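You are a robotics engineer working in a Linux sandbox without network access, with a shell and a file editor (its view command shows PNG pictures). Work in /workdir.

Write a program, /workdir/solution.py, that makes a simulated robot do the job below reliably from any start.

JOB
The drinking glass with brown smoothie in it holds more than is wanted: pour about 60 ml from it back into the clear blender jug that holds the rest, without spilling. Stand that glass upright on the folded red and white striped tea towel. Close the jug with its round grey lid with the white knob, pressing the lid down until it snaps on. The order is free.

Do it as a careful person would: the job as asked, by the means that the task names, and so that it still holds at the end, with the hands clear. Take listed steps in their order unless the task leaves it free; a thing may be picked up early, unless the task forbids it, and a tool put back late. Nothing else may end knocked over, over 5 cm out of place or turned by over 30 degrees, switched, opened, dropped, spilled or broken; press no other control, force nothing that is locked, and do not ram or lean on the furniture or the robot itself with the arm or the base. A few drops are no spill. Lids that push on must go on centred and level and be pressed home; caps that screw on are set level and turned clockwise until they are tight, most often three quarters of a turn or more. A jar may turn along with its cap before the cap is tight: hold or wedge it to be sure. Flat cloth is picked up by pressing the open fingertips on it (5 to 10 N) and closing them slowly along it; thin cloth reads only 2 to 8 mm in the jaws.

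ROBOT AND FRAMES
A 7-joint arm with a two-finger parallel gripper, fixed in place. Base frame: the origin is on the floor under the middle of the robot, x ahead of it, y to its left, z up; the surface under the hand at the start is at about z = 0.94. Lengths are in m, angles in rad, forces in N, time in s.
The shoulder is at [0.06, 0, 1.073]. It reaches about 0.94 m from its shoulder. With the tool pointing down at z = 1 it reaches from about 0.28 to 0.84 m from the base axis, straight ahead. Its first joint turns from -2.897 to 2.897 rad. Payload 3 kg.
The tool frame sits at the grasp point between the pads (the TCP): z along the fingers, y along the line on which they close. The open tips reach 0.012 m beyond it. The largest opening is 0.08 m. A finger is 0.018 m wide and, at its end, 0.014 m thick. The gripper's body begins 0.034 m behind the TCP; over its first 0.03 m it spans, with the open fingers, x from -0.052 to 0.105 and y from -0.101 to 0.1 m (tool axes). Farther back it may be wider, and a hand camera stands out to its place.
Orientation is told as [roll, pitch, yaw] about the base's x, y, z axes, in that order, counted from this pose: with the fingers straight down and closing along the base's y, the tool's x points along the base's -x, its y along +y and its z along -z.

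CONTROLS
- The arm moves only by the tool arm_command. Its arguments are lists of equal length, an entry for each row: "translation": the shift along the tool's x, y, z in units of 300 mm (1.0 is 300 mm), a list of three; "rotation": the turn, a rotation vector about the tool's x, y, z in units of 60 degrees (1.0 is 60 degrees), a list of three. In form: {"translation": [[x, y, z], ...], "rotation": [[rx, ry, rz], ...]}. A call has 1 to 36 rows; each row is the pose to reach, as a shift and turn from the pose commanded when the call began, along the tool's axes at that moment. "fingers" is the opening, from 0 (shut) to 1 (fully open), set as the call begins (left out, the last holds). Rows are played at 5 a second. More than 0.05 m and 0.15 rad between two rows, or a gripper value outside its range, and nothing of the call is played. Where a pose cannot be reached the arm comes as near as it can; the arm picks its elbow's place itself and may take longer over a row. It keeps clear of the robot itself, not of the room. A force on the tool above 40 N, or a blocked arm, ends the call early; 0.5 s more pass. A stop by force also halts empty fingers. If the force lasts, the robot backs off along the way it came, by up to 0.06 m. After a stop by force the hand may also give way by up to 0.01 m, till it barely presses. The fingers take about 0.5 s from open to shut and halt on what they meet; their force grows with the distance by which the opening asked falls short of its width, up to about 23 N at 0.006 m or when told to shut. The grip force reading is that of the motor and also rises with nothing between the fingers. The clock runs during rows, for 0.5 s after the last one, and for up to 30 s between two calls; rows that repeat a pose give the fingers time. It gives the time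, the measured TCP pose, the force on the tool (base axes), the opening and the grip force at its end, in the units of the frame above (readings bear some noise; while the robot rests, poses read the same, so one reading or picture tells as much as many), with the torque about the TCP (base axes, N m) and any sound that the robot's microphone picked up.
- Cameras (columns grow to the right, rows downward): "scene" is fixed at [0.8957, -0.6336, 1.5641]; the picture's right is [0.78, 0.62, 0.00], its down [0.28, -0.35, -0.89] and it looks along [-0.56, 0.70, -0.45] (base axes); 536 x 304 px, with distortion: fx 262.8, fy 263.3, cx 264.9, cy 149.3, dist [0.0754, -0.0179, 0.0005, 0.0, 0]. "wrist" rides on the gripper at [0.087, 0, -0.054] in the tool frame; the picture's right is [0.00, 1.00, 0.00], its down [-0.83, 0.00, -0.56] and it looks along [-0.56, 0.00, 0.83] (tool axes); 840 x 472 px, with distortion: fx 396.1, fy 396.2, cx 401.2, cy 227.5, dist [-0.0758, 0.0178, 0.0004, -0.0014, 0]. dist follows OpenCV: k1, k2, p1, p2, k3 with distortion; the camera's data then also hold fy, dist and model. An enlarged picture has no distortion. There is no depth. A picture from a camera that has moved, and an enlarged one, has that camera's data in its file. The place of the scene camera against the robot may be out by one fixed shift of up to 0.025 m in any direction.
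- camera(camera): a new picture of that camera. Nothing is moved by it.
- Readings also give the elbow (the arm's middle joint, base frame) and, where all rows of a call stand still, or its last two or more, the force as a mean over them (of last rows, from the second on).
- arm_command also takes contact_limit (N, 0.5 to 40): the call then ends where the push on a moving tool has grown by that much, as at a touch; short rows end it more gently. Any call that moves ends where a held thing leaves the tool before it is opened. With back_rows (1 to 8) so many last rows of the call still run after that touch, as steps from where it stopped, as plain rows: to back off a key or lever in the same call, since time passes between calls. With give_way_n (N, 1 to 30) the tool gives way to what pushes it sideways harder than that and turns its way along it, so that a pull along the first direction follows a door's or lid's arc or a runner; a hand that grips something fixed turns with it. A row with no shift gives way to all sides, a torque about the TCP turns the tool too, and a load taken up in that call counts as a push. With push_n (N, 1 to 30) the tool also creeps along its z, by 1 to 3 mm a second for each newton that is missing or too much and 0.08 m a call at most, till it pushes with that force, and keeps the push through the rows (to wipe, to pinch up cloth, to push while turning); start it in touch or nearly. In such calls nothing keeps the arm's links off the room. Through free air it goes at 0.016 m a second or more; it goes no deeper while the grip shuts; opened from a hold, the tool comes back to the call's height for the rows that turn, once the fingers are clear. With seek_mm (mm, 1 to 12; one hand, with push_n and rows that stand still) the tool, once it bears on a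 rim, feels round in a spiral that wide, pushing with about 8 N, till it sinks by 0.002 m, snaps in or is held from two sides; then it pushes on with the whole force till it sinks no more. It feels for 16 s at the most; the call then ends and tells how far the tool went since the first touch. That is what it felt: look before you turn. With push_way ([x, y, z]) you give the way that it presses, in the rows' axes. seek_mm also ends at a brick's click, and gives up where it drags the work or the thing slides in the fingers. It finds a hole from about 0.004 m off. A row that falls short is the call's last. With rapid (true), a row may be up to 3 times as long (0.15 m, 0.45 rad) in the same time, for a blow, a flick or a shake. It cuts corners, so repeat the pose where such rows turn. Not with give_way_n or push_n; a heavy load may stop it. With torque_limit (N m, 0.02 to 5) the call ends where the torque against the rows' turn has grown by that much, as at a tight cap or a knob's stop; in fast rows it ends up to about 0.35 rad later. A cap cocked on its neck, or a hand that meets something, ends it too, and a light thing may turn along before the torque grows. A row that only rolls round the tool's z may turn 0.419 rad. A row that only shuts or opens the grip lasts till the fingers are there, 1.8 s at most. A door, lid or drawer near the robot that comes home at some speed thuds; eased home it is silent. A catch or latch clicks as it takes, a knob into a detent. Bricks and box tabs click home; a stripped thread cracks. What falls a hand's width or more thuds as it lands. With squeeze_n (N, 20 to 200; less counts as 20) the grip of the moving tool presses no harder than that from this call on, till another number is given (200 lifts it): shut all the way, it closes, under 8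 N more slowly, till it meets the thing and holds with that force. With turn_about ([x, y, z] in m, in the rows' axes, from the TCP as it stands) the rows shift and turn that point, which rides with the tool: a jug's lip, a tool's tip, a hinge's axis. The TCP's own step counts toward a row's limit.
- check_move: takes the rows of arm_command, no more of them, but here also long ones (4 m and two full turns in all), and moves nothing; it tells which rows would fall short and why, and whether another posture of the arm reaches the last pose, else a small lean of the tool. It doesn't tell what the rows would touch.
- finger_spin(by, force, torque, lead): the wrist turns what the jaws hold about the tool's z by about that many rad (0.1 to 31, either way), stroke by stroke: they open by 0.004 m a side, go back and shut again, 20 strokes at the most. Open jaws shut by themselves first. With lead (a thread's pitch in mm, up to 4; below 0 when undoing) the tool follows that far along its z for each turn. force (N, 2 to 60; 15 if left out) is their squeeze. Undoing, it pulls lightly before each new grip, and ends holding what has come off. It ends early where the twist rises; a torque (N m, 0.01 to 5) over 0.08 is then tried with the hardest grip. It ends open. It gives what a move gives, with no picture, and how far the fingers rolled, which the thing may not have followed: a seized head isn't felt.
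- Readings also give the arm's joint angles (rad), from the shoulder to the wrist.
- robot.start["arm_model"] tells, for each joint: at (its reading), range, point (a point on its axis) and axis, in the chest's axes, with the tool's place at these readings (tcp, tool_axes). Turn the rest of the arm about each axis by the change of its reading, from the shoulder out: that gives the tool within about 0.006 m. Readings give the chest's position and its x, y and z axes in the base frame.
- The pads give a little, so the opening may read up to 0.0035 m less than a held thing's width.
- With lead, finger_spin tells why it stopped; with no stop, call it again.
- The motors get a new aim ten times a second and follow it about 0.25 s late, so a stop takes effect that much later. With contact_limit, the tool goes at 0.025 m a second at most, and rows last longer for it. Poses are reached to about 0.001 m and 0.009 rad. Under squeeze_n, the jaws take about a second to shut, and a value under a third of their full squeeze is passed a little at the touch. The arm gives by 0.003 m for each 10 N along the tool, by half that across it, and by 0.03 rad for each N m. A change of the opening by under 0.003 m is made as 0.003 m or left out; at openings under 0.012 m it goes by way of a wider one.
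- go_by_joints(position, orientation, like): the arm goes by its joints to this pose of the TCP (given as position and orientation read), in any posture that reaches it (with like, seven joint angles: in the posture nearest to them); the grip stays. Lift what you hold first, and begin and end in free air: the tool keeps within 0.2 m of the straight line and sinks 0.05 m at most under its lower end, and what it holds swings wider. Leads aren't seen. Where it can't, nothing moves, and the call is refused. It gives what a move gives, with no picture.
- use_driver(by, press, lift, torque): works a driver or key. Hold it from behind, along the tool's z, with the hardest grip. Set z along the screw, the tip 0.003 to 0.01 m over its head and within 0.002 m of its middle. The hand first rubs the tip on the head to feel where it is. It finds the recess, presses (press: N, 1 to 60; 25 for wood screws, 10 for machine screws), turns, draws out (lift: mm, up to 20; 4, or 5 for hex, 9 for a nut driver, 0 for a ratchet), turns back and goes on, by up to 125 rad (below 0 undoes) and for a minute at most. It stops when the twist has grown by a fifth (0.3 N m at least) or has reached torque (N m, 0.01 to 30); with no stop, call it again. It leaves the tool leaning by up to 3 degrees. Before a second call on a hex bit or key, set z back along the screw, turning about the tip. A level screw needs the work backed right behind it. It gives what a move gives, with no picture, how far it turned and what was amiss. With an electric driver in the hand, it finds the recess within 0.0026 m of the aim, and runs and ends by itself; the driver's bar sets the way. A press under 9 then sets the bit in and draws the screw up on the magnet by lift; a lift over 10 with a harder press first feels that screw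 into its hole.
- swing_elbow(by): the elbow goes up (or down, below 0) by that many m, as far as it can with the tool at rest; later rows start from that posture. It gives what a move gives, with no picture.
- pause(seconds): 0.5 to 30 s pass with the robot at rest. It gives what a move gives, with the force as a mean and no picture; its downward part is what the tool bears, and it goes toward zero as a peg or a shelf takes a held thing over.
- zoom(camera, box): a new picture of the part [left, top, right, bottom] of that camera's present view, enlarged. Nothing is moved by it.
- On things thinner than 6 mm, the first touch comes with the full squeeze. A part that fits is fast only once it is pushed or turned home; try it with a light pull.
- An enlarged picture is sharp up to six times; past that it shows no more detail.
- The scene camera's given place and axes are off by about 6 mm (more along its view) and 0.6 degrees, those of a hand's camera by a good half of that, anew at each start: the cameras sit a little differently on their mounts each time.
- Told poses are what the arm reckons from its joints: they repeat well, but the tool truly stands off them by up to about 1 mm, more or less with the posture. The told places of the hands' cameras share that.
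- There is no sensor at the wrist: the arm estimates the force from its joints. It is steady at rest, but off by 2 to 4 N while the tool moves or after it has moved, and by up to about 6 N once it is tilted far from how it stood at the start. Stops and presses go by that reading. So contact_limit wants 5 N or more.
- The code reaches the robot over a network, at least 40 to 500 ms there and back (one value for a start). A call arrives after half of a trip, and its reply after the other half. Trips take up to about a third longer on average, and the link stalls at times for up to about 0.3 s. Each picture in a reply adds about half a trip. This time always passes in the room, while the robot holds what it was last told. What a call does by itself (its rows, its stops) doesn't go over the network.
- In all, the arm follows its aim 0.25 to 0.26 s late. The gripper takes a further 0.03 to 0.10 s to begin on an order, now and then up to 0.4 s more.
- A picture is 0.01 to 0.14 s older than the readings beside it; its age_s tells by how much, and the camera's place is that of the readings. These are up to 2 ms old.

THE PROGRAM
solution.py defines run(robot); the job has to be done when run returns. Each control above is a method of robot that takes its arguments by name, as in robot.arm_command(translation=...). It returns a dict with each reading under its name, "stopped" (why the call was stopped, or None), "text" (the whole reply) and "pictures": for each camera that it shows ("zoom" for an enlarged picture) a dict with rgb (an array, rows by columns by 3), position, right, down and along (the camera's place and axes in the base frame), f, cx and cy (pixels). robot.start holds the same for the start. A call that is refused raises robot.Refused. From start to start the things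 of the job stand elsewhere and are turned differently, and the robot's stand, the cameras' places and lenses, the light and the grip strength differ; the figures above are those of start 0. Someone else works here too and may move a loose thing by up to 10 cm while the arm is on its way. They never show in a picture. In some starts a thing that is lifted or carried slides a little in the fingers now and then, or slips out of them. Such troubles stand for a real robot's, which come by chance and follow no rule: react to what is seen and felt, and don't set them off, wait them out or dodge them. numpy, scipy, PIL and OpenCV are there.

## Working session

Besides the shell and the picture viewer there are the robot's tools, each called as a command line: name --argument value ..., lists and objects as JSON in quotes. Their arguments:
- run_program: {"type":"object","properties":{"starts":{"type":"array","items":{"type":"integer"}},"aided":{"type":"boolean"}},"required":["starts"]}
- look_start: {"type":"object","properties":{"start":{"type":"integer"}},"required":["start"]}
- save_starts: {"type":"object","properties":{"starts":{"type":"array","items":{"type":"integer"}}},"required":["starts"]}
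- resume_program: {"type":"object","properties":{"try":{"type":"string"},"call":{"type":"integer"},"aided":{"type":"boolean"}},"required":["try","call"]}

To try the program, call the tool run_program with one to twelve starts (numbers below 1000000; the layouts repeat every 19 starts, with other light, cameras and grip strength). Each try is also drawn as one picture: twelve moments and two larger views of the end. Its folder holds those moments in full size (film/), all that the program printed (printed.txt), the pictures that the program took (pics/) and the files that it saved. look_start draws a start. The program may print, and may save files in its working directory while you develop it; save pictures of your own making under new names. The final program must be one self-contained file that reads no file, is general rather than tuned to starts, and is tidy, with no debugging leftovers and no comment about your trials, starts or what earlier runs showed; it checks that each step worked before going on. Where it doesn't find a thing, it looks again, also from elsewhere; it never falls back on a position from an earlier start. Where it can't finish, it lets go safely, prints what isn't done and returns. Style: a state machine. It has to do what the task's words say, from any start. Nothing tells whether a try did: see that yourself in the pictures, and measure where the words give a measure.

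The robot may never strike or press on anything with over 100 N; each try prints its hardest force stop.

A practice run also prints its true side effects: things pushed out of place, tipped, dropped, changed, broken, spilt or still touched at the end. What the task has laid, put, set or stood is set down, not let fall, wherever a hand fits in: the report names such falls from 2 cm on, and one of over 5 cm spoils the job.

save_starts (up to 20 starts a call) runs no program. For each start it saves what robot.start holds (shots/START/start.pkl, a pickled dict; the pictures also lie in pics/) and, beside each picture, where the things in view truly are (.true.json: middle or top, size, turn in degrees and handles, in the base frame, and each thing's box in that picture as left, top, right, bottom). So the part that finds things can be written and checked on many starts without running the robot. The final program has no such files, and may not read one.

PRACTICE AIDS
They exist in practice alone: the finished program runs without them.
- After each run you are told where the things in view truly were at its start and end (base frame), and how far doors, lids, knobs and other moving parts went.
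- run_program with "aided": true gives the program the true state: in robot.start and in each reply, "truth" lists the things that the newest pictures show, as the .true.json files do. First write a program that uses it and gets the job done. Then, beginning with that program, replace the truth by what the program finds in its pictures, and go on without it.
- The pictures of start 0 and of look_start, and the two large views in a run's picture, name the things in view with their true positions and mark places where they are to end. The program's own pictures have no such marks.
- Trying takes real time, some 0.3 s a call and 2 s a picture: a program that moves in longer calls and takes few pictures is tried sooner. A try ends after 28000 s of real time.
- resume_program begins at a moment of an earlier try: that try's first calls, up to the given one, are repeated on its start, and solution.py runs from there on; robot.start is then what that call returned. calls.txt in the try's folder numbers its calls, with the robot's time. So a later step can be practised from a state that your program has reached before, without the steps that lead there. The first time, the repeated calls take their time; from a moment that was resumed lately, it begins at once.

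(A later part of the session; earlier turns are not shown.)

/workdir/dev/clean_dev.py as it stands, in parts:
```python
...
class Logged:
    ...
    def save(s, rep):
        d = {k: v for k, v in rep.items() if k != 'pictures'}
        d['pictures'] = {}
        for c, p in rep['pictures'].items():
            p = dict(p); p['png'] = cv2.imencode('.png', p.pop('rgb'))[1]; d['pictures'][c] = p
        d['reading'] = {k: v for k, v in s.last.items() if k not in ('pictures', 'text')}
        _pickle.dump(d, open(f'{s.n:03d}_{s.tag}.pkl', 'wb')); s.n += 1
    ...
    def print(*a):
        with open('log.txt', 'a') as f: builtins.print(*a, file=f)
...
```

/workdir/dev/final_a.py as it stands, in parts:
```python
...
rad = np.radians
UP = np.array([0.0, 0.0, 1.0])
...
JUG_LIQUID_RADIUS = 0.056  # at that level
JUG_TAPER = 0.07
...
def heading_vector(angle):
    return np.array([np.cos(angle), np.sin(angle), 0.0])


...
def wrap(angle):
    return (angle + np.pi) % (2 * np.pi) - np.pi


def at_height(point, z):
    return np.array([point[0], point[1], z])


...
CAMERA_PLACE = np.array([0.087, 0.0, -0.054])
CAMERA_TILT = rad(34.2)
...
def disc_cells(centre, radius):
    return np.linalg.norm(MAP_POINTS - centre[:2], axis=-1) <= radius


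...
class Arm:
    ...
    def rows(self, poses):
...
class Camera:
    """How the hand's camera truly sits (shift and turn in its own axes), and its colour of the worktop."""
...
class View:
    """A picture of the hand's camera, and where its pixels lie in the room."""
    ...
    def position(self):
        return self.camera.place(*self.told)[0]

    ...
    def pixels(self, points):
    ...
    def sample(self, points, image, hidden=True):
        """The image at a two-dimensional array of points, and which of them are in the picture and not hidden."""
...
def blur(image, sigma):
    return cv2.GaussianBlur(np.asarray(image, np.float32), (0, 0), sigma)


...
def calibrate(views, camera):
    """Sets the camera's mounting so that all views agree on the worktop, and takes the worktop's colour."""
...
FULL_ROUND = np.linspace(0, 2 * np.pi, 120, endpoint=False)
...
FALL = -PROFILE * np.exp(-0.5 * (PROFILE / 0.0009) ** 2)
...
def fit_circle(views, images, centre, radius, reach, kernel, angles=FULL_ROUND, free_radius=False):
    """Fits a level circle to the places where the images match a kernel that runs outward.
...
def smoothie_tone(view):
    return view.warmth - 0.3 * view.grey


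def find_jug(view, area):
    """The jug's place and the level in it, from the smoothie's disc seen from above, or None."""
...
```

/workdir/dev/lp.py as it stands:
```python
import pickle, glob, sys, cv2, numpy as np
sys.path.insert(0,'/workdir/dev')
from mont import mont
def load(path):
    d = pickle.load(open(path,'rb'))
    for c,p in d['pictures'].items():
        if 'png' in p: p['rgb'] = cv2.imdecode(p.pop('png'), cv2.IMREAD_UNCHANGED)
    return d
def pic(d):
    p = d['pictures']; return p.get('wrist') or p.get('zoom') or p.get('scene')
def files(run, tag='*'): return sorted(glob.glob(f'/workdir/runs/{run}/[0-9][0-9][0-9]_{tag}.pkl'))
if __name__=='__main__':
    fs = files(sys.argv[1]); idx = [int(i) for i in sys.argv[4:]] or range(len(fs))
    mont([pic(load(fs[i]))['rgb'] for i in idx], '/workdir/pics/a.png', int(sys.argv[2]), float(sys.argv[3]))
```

run_program --starts '[100,101,102,103,104,105,106,110,117,118]'

```text
start 100: the program ran to its end; ended at 245 s after 128 calls; force stops 0; side effects: none; picture: runs/033_start100/film.png
truly, at the start (base frame, m): patterned glass middle [0.592, -0.1, 0.997], turned 174.0 degrees; blender jug middle [0.399, 0.342, 1.063], turned 70.0 degrees; folded tea towel middle [0.383, -0.203, 0.948], turned -167.0 degrees
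truly, at the end (base frame, m): patterned glass middle [0.381, -0.202, 1.013], turned -142.0 degrees; blender jug middle [0.399, 0.342, 1.063], turned 70.0 degrees; folded tea towel middle [0.383, -0.203, 0.948], turned -167.0 degrees; spinach leaf middle [0.493, -0.413, 0.96], turned -101.0 degrees; spinach leaf middle [0.568, -0.374, 0.959], turned 21.0 degrees; spinach leaf middle [0.567, -0.441, 0.959], turned 38.0 degrees; wooden board middle [0.535, -0.472, 0.948], turned -90.0 degrees
truly, parts that move: drive coupling turns from 0 (shut) to 360 (open) degrees: 0 at the start, 0 to 0 on the way, 0 at the end; blender speed dial turns from 0 (shut) to 135 (open) degrees: 0 at the start, 0 to 0 on the way, 0 at the end; pulse button slides from 0 (shut) to 4 (open) mm: -0 at the start, -0 to -0 on the way, -0 at the end; top left drawer slides from 0 (shut) to 475 (open) mm: 0 at the start, 0 to 0 on the way, 0 at the end
Poured about 61 ml. The job is done.

start 101: the program ran to its end; ended at 228 s after 128 calls; force stops 0; side effects: none; picture: runs/033_start101/film.png
truly, at the start (base frame, m): patterned glass middle [0.612, 0.06, 0.997], turned -68.0 degrees; blender jug middle [0.537, 0.285, 1.063], turned 48.0 degrees; folded tea towel middle [0.365, -0.084, 0.948], turned 164.0 degrees
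truly, at the end (base frame, m): patterned glass middle [0.364, -0.082, 1.013], turned -55.0 degrees; blender jug middle [0.537, 0.285, 1.063], turned 48.0 degrees; folded tea towel middle [0.365, -0.084, 0.948], turned 164.0 degrees
truly, parts that move: drive coupling turns from 0 (shut) to 360 (open) degrees: 0 at the start, 0 to 0 on the way, 0 at the end; pulse button slides from 0 (shut) to 4 (open) mm: -0 at the start, -0 to -0 on the way, -0 at the end; blender speed dial turns from 0 (shut) to 135 (open) degrees: 0 at the start, 0 to 0 on the way, 0 at the end
Poured about 58 ml. The job is done.

start 102: the program ran to its end; ended at 249 s after 129 calls; force stops 0; side effects: none; picture: runs/033_start102/film.png
truly, at the start (base frame, m): patterned glass middle [0.884, 0.13, 0.997], turned -57.0 degrees; blender jug middle [0.513, 0.361, 1.063], turned -31.0 degrees; folded tea towel middle [0.411, 0.001, 0.948], turned 159.0 degrees
truly, at the end (base frame, m): patterned glass middle [0.41, 0.001, 1.013], turned -29.0 degrees; blender jug middle [0.513, 0.361, 1.063], turned -31.0 degrees; folded tea towel middle [0.411, 0.001, 0.948], turned 159.0 degrees; blender lid middle [0.533, 0.349, 1.199], turned 53.0 degrees
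truly, parts that move: drive coupling turns from 0 (shut) to 360 (open) degrees: 0 at the start, 0 to 0 on the way, 0 at the end; blender speed dial turns from 0 (shut) to 135 (open) degrees: 0 at the start, 0 to 0 on the way, 0 at the end; pulse button slides from 0 (shut) to 4 (open) mm: -0 at the start, -0 to -0 on the way, -0 at the end
Poured about 60 ml. The job is done.

start 103: the program ran to its end; ended at 232 s after 131 calls; force stops 0; side effects: none; picture: runs/033_start103/film.png
truly, at the start (base frame, m): patterned glass middle [0.721, -0.183, 0.997], turned -101.0 degrees; blender jug middle [0.596, 0.351, 1.063], turned 69.0 degrees; folded tea towel middle [0.515, 0.042, 0.948], turned 126.0 degrees
truly, at the end (base frame, m): patterned glass middle [0.512, 0.042, 1.013], turned 70.0 degrees; blender jug middle [0.596, 0.351, 1.063], turned 69.0 degrees; folded tea towel middle [0.515, 0.042, 0.948], turned 126.0 degrees; blender lid middle [0.604, 0.373, 1.199], turned 72.0 degrees; banana middle [0.804, 0.288, 1.026], turned -90.0 degrees
truly, parts that move: drive coupling turns from 0 (shut) to 360 (open) degrees: 0 at the start, 0 to 0 on the way, 0 at the end; blender speed dial turns from 0 (shut) to 135 (open) degrees: 0 at the start, 0 to 0 on the way, 0 at the end; pulse button slides from 0 (shut) to 4 (open) mm: -0 at the start, -0 to -0 on the way, -0 at the end
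Poured about 55 ml. The job is done.

start 104: the program ran to its end; ended at 214 s after 122 calls; force stops 0; side effects: none; picture: runs/033_start104/film.png
truly, at the start (base frame, m): patterned glass middle [0.421, -0.564, 0.997], turned 20.0 degrees; blender jug middle [0.675, -0.154, 1.063], turned -42.0 degrees; folded tea towel middle [0.272, -0.148, 0.948], turned 53.0 degrees
truly, at the end (base frame, m): patterned glass middle [0.275, -0.15, 1.013], turned 113.0 degrees; blender jug middle [0.675, -0.153, 1.063], turned -42.0 degrees; folded tea towel middle [0.272, -0.148, 0.948], turned 53.0 degrees; blender lid middle [0.693, -0.168, 1.199], turned 26.0 degrees
truly, parts that move: kitchen light dimmer knob turns from 0 (shut) to 270 (open) degrees: 270 at the start, 270 to 270 on the way, 270 at the end; drive coupling turns from 0 (shut) to 360 (open) degrees: 0 at the start, 0 to 0 on the way, 0 at the end; pulse button slides from 0 (shut) to 4 (open) mm: -0 at the start, -0 to -0 on the way, -0 at the end; blender speed dial turns from 0 (shut) to 135 (open) degrees: 0 at the start, 0 to 0 on the way, 0 at the end; top left drawer slides from 0 (shut) to 475 (open) mm: 0 at the start, 0 to 0 on the way, 0 at the end
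Poured about 62 ml. The job is done.

start 105: the program ran to its end; ended at 259 s after 125 calls; force stops 0; side effects: none; picture: runs/033_start105/film.png
truly, at the start (base frame, m): patterned glass middle [0.817, 0.04, 0.997], turned -153.0 degrees; blender jug middle [0.547, 0.137, 1.063], turned 99.0 degrees; folded tea towel middle [0.436, -0.234, 0.948], turned -78.0 degrees
truly, at the end (base frame, m): patterned glass middle [0.435, -0.234, 1.013], turned 157.0 degrees; blender jug middle [0.549, 0.129, 1.063], turned 99.0 degrees; folded tea towel middle [0.436, -0.234, 0.948], turned -78.0 degrees; spinach leaf middle [0.543, -0.463, 0.96], turned -101.0 degrees; spinach leaf middle [0.618, -0.424, 0.959], turned 21.0 degrees; spinach leaf middle [0.617, -0.491, 0.959], turned 38.0 degrees
truly, parts that move: kitchen light dimmer knob turns from 0 (shut) to 270 (open) degrees: 270 at the start, 270 to 270 on the way, 270 at the end; drive coupling turns from 0 (shut) to 360 (open) degrees: 0 at the start, 0 to 0 on the way, 0 at the end; pulse button slides from 0 (shut) to 4 (open) mm: -0 at the start, -0 to -0 on the way, -0 at the end; blender speed dial turns from 0 (shut) to 135 (open) degrees: 0 at the start, 0 to 0 on the way, 0 at the end
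Poured about 60 ml. The job is done.

start 106: the program ran to its end; ended at 227 s after 126 calls; force stops 0; side effects: none; picture: runs/033_start106/film.png
truly, at the start (base frame, m): patterned glass middle [0.904, -0.026, 0.997], turned -3.0 degrees; blender jug middle [0.42, 0.233, 1.063], turned 22.0 degrees; folded tea towel middle [0.292, -0.168, 0.948], turned 2.0 degrees
truly, at the end (base frame, m): patterned glass middle [0.293, -0.168, 1.013], turned 43.0 degrees; blender jug middle [0.42, 0.233, 1.063], turned 22.0 degrees; folded tea towel middle [0.292, -0.168, 0.948], turned 2.0 degrees
truly, parts that move: kitchen light dimmer knob turns from 0 (shut) to 270 (open) degrees: 270 at the start, 270 to 270 on the way, 270 at the end; drive coupling turns from 0 (shut) to 360 (open) degrees: 0 at the start, 0 to 0 on the way, 0 at the end; blender speed dial turns from 0 (shut) to 135 (open) degrees: 0 at the start, 0 to 0 on the way, 0 at the end; pulse button slides from 0 (shut) to 4 (open) mm: -0 at the start, -0 to -0 on the way, -0 at the end
Poured about 61 ml. The job is done.

start 110: the program ran to its end; ended at 208 s after 125 calls; force stops 0; side effects: none; picture: runs/033_start110/film.png
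truly, at the start (base frame, m): patterned glass middle [0.807, 0.081, 0.997], turned 114.0 degrees; blender jug middle [0.615, 0.381, 1.063], turned -101.0 degrees; folded tea towel middle [0.38, 0.096, 0.948], turned 58.0 degrees
truly, at the end (base frame, m): patterned glass middle [0.378, 0.096, 1.013], turned 174.0 degrees; blender jug middle [0.615, 0.381, 1.063], turned -101.0 degrees; folded tea towel middle [0.379, 0.097, 0.948], turned 58.0 degrees; blender lid middle [0.611, 0.358, 1.199], turned 43.0 degrees
truly, parts that move: drive coupling turns from 0 (shut) to 360 (open) degrees: 0 at the start, 0 to 0 on the way, 0 at the end; blender speed dial turns from 0 (shut) to 135 (open) degrees: 0 at the start, 0 to 0 on the way, 0 at the end; pulse button slides from 0 (shut) to 4 (open) mm: -0 at the start, -0 to -0 on the way, -0 at the end
Poured about 60 ml. The job is done.

start 117: the program ran to its end; ended at 283 s after 143 calls; force stops 0; side effects: none; picture: runs/033_start117/film.png
truly, at the start (base frame, m): patterned glass middle [0.863, -0.095, 0.997], turned -165.0 degrees; blender jug middle [0.625, 0.287, 1.063], turned -92.0 degrees; folded tea towel middle [0.677, -0.016, 0.948], turned -80.0 degrees
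truly, at the end (base frame, m): patterned glass middle [0.678, -0.018, 1.013], turned -133.0 degrees; blender jug middle [0.625, 0.287, 1.063], turned -92.0 degrees; folded tea towel middle [0.677, -0.016, 0.948], turned -80.0 degrees; blender lid middle [0.624, 0.264, 1.199], turned 35.0 degrees; spinach leaf middle [0.618, -0.324, 0.959], turned 21.0 degrees
truly, parts that move: drive coupling turns from 0 (shut) to 360 (open) degrees: 0 at the start, 0 to 0 on the way, 0 at the end; blender speed dial turns from 0 (shut) to 135 (open) degrees: 0 at the start, 0 to 0 on the way, 0 at the end; pulse button slides from 0 (shut) to 4 (open) mm: -0 at the start, -0 to -0 on the way, -0 at the end
Poured about 56 ml. The job is done.

start 118: the program ran to its end; ended at 277 s after 128 calls; force stops 0; side effects: none; picture: runs/033_start118/film.png
truly, at the start (base frame, m): patterned glass middle [0.643, -0.038, 0.997], turned 58.0 degrees; blender jug middle [0.435, 0.225, 1.063], turned 133.0 degrees; folded tea towel middle [0.294, -0.213, 0.948], turned -113.0 degrees
truly, at the end (base frame, m): patterned glass middle [0.294, -0.212, 1.013], turned 100.0 degrees; blender jug middle [0.435, 0.225, 1.063], turned 133.0 degrees; folded tea towel middle [0.294, -0.213, 0.948], turned -113.0 degrees
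truly, parts that move: kitchen light dimmer knob turns from 0 (shut) to 270 (open) degrees: 270 at the start, 270 to 270 on the way, 270 at the end; drive coupling turns from 0 (shut) to 360 (open) degrees: 0 at the start, 0 to 0 on the way, 0 at the end; blender speed dial turns from 0 (shut) to 135 (open) degrees: 0 at the start, 0 to 0 on the way, 0 at the end; pulse button slides from 0 (shut) to 4 (open) mm: -0 at the start, -0 to -0 on the way, -0 at the end
Poured about 62 ml. The job is done.
```

```bash
cd /workdir; for d in runs/033_start*; do echo $d $(cat $d/printed.txt | tr '\n' '|'); done; ls runs/033_start100 runs/033_start100/pics runs/033_start100/film | tr '\n' ' ' | cut -c1-900
```

```text
runs/033_start100 Poured about 61 ml. The job is done.|
runs/033_start101 Poured about 58 ml. The job is done.|
runs/033_start102 Poured about 60 ml. The job is done.|
runs/033_start103 Poured about 55 ml. The job is done.|
runs/033_start104 Poured about 62 ml. The job is done.|
runs/033_start105 Poured about 60 ml. The job is done.|
runs/033_start106 Poured about 61 ml. The job is done.|
runs/033_start110 Poured about 60 ml. The job is done.|
runs/033_start117 Poured about 56 ml. The job is done.|
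runs/033_start118 Poured about 62 ml. The job is done.|
runs/033_start100: calls.txt film film.png pics printed.txt solution.py  runs/033_start100/film: 00_0s.png 01_16s.png 02_27s.png 03_58s.png 04_79s.png 05_99s.png 06_110s.png 07_133s.png 08_157s.png 09_187s.png 10_209s.png 11_245s.png  runs/033_start100/pics: 000_scene.json 000_scene.png 000_wrist.json 000_wrist.png 002_wrist.json 002_wrist.png 005_wrist.json 005_wrist.png 007_wrist.json 007_wrist.png 010_wrist.json 010_wrist.png 012_wrist.json 012_wrist.png 016_wrist.json 016_wrist.png 020_wrist.json 020_wrist.png 024_wrist.json 024_wrist.png 027_wrist.json 027_wrist.png 031_wrist.json 031_wrist.png 034_wrist.json 034_wrist.png 038_wrist.json 038_wrist.png 042_wrist.json 042_wrist.png 046_wrist.json 046_wrist.png 049_wrist.json 049_wrist.png 053_wrist.json 053_wrist.png 057_wrist.json 057_wrist.png 061_wrist.json 061_wrist.png 064_wrist.json 064_wrist.png 069_wrist.json 069_wrist.png 071
```

```bash
cd /workdir; cat > dev/ends.py <<'EOF'
import sys, glob, cv2, numpy as np
from PIL import Image
run = sys.argv[1]; rows = []
for d in sorted(glob.glob(f'/workdir/runs/{run}_start*'), key=lambda d: int(d.split('start')[1])):
    w = sorted(glob.glob(d + '/pics/*_wrist.png'))
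    film = np.array(Image.open(d + '/film.png').convert('RGB'))
    scene = film[618:982, 60:640]
    lid, glass = (np.array(Image.open(f).convert('RGB'))[46:426, 210:590] for f in w[-2:])
    im = np.hstack([cv2.resize(scene, (303, 190), interpolation=cv2.INTER_AREA), cv2.resize(lid, (190, 190), interpolation=cv2.INTER_AREA), cv2.resize(glass, (190, 190), interpolation=cv2.INTER_AREA)])
    cv2.putText(im, d.split('start')[1], (4, 20), 0, 0.7, (255, 0, 0), 2); rows.append(im)
if len(rows) % 2: rows.append(0 * rows[0])
Image.fromarray(np.vstack([np.hstack(rows[i:i + 2]) for i in range(0, len(rows), 2)])).save('/workdir/pics/a.png')
EOF
python3 dev/ends.py 033; cat runs/033_start100/pics/002_wrist.json | cut -c1-600
```

```text
{"position": [0.0875, 0.2622, 1.5076], "right": [-0.9946, 0.1043, -0.0034], "down": [0.0936, 0.9061, 0.4126], "along": [0.046, 0.41, -0.9109], "f": 396.1, "cx": 401.2, "cy": 227.5, "fy": 396.2, "dist": [-0.0758, 0.0178, 0.0004, -0.0014, 0], "model": "radial", "age_s": 0.048}
```

View /workdir/pics/a.png

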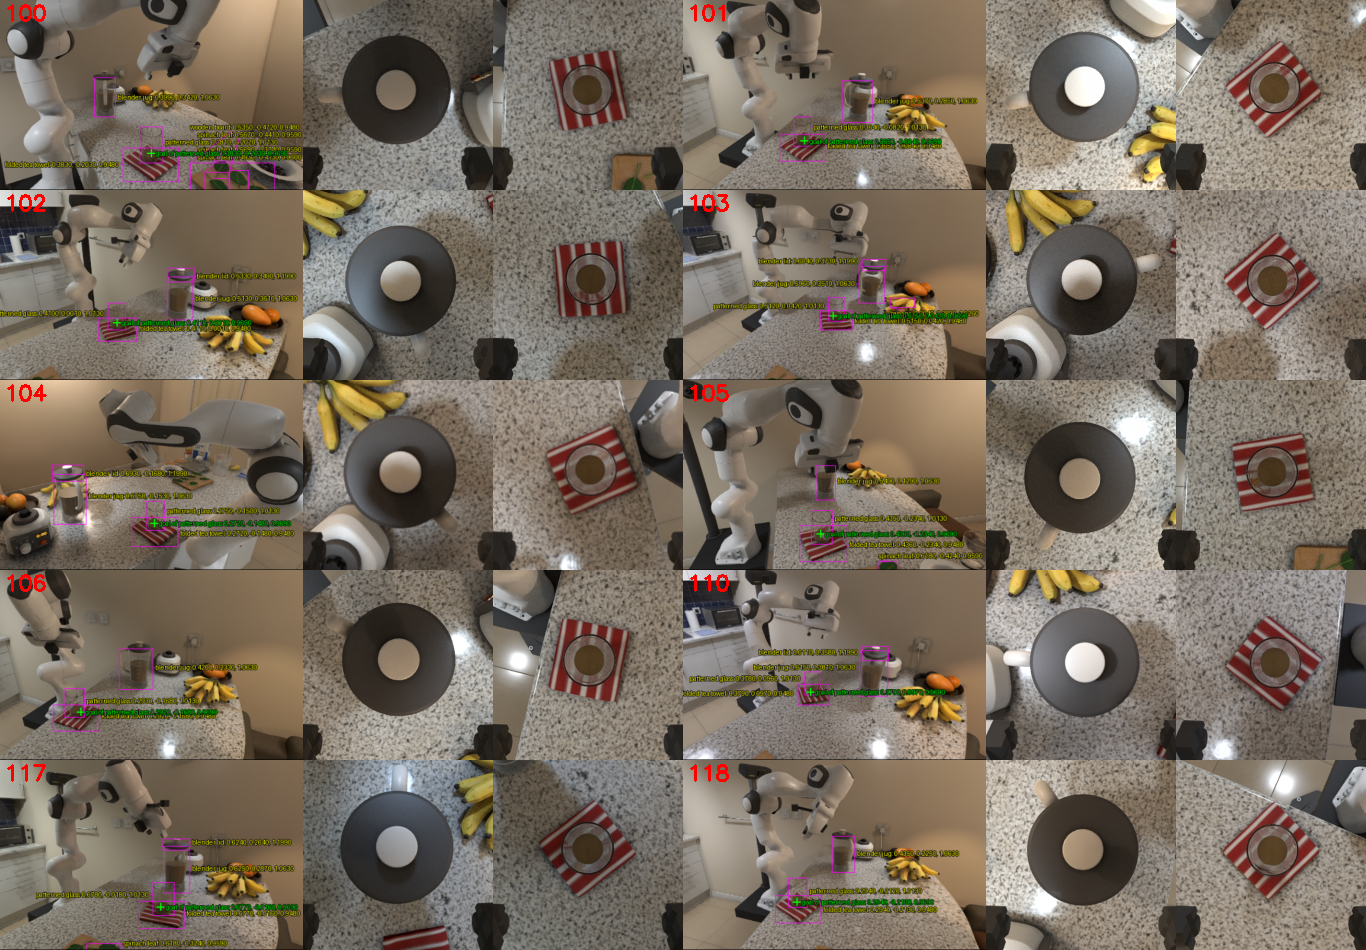

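```bash
cd /workdir; cat > dev/amt.py <<'EOF'
exec(open('/workdir/dev/vis.py').read())
import json
from PIL import Image
def jugaxis(l):
    d = json.load(open(glob.glob(f'/workdir/shots/{l}/pics/*scene.true.json')[0])); d = d if isinstance(d, list) else d.get('things', d)
    t = [t for t in d if t['name'] == 'blender jug'][0]
    return at_height(t['centre'], 0.94) + 0.023 * heading_vector(rad(t['yaw']))
for d in sorted(glob.glob(f'/workdir/runs/{sys.argv[1]}_start*'), key=lambda d: int(d.split('start')[1])):
    s = int(d.split('start')[1]); m = Camera(); vs = []
    for f in sorted(glob.glob(d + '/pics/*_wrist.json'))[1:]:
        p = json.load(open(f)); p['rgb'] = np.array(Image.open(f[:-4] + 'png').convert('RGB'))
        C = np.column_stack([p[k] for k in ('right', 'down', 'along')]); c, sn = np.cos(CAMERA_TILT), np.sin(CAMERA_TILT)
        tool = C @ np.array([[0, 1, 0], [-c, 0, -sn], [-sn, 0, c]])
        vs.append(View(p, m, p['position'] - tool @ CAMERA_PLACE, tool, 0.08)); vs[-1].n = f.split('/')[-1][:3]
    for _ in range(2): calibrate(vs[:10], m)
    J = jugaxis(s % 19); out = []
    for v in vs:
        if np.linalg.norm(v.pixels(J + 0.14 * UP) - v.middle) < 70 and abs(np.linalg.norm(v.position - J - 0.14 * UP) - 0.31) < 0.015:
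            f = find_jug(v, disc_cells(J, 0.03))
            if f is not None: out.append((v.n, round(float(f[1]) * 1000, 1)))
    print(s, out, 'ml', round((out[-1][1] - out[0][1]) * 10.1) if len(out) > 1 else None, '|', open(d + '/printed.txt').read().strip().split('\n')[-1])
EOF
python3 dev/amt.py 033
```

```text
100 [('042', 139.9), ('117', 146.1)] ml 63 | Poured about 61 ml. The job is done.
101 [('043', 141.5), ('116', 147.4)] ml 60 | Poured about 58 ml. The job is done.
102 [('044', 140.9), ('116', 146.9)] ml 61 | Poured about 60 ml. The job is done.
103 [('040', 138.5), ('115', 147.9)] ml 95 | Poured about 55 ml. The job is done.
104 [('034', 137.7), ('107', 147.7)] ml 101 | Poured about 62 ml. The job is done.
105 [('040', 141.2), ('115', 147.3)] ml 62 | Poured about 60 ml. The job is done.
106 [('040', 140.6), ('114', 146.8)] ml 63 | Poured about 61 ml. The job is done.
110 [('037', 140.9), ('110', 147.1)] ml 63 | Poured about 60 ml. The job is done.
117 [('044', 141.4), ('132', 147.3)] ml 60 | Poured about 56 ml. The job is done.
118 [('042', 141.3), ('118', 147.6)] ml 64 | Poured about 62 ml. The job is done.
```

```bash
cd /workdir; python3 - <<'EOF'
import numpy as np, cv2, json
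from PIL import Image
ims=[]
for s,ns in ((103,('040','115')),(104,('034','107'))):
    for n in ns:
        a=np.array(Image.open(f'runs/033_start{s}/pics/{n}_wrist.png').convert('RGB'))[118:338,290:510]
        ims.append(cv2.resize(a,(440,440),interpolation=cv2.INTER_CUBIC))
Image.fromarray(np.vstack([np.hstack(ims[:2]),np.hstack(ims[2:])])).save('pics/a.png')
EOF
ls runs/033_start103/pics/*wrist.png | sed 's/.*\///; s/_wrist.png//' | tr '\n' ' '; echo;  ls runs/033_start104/pics/*wrist.png | sed 's/.*\///; s/_wrist.png//' | tr '\n' ' '
```

```text
000 002 004 007 009 011 015 019 022 026 029 033 036 040 044 047 051 054 060 062 067 070 075 077 080 084 089 092 099 102 104 112 115 119 121 127 130 133 135 146 153 157 
000 002 005 007 009 012 016 019 023 026 030 034 038 041 045 048 052 055 060 062 067 070 072 076 081 085 090 094 096 103 107 111 113 119 122 125 127 138 144 148 
```

View /workdir/pics/a.png

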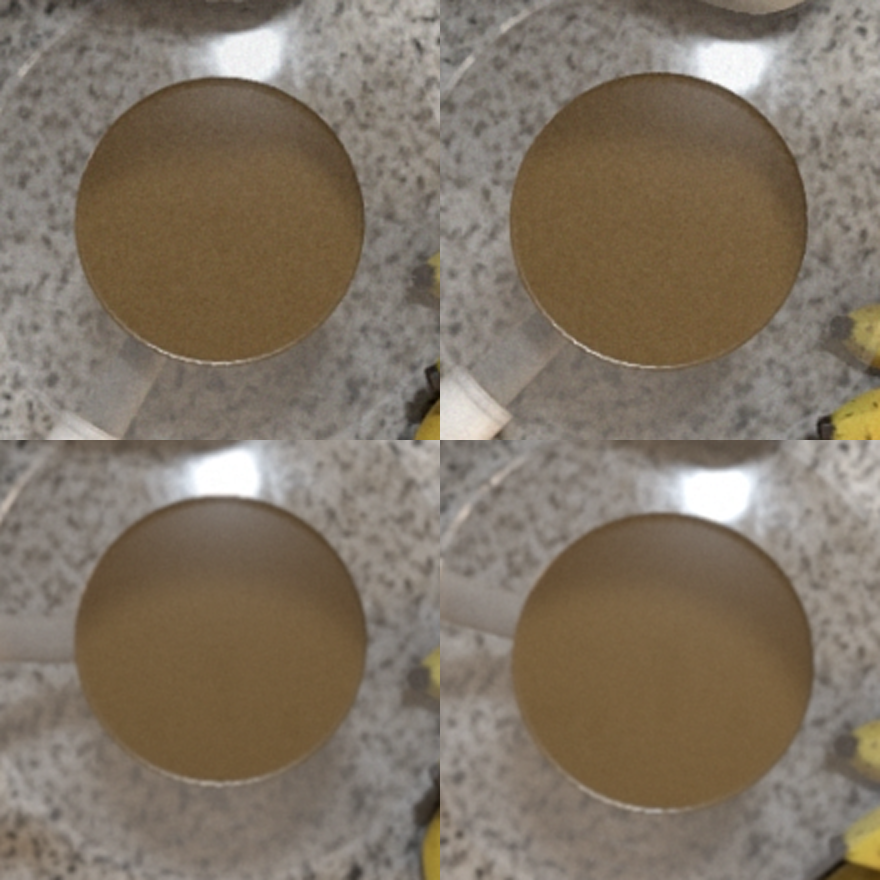

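```bash
cd /workdir; python3 - <<'EOF'
s=open('dev/amt.py').read()
s=s.replace('''            if f is not None: out.append((v.n, round(float(f[1]) * 1000, 1)))''','''            if f is None: continue
            ring = f[0] + f[1] * UP + 0.075 * np.stack([np.cos(FULL_ROUND), np.sin(FULL_ROUND), 0 * FULL_ROUND], -1)
            glare = FULL_ROUND[v.sample(ring[None], blur(v.grey, 6))[0][0].argmax()]
            angles = FULL_ROUND[np.abs(np.abs(wrap(FULL_ROUND - glare)) - np.pi / 2) < rad(35)]
            c, r, share = fit_circle([v], [smoothie_tone(v)], f[0] + 0.14 * UP, JUG_LIQUID_RADIUS, 0.006, FALL, angles, True)
            out.append((v.n, round(float(0.14 + (r - JUG_LIQUID_RADIUS) / (JUG_TAPER + r / (v.position[2] - c[2]))) * 1000, 1)))''')
open('dev/amt2.py','w').write(s)
EOF
python3 dev/amt2.py 033
```

```text
100 [('042', 139.9), ('117', 146.0)] ml 62 | Poured about 61 ml. The job is done.
101 [('043', 141.5), ('116', 147.4)] ml 60 | Poured about 58 ml. The job is done.
102 [('044', 140.8), ('116', 146.8)] ml 61 | Poured about 60 ml. The job is done.
103 [('040', 141.9), ('115', 147.8)] ml 60 | Poured about 55 ml. The job is done.
104 [('034', 141.5), ('107', 147.7)] ml 63 | Poured about 62 ml. The job is done.
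105 [('040', 141.1), ('115', 147.1)] ml 61 | Poured about 60 ml. The job is done.
106 [('040', 140.6), ('114', 146.8)] ml 63 | Poured about 61 ml. The job is done.
110 [('037', 140.8), ('110', 146.9)] ml 62 | Poured about 60 ml. The job is done.
117 [('044', 141.6), ('132', 147.4)] ml 59 | Poured about 56 ml. The job is done.
118 [('042', 141.3), ('118', 147.6)] ml 64 | Poured about 62 ml. The job is done.
```

```bash
cd /workdir && cmp solution.py dev/final_a.py && echo same && wc -l solution.py && python3 -c "import ast;ast.parse(open('solution.py').read());print('parses')" && grep -nE "open\(|pickle|truth|imwrite|np\.load|np\.save" solution.py | head
```

```text
same
1857 solution.py
parses
```

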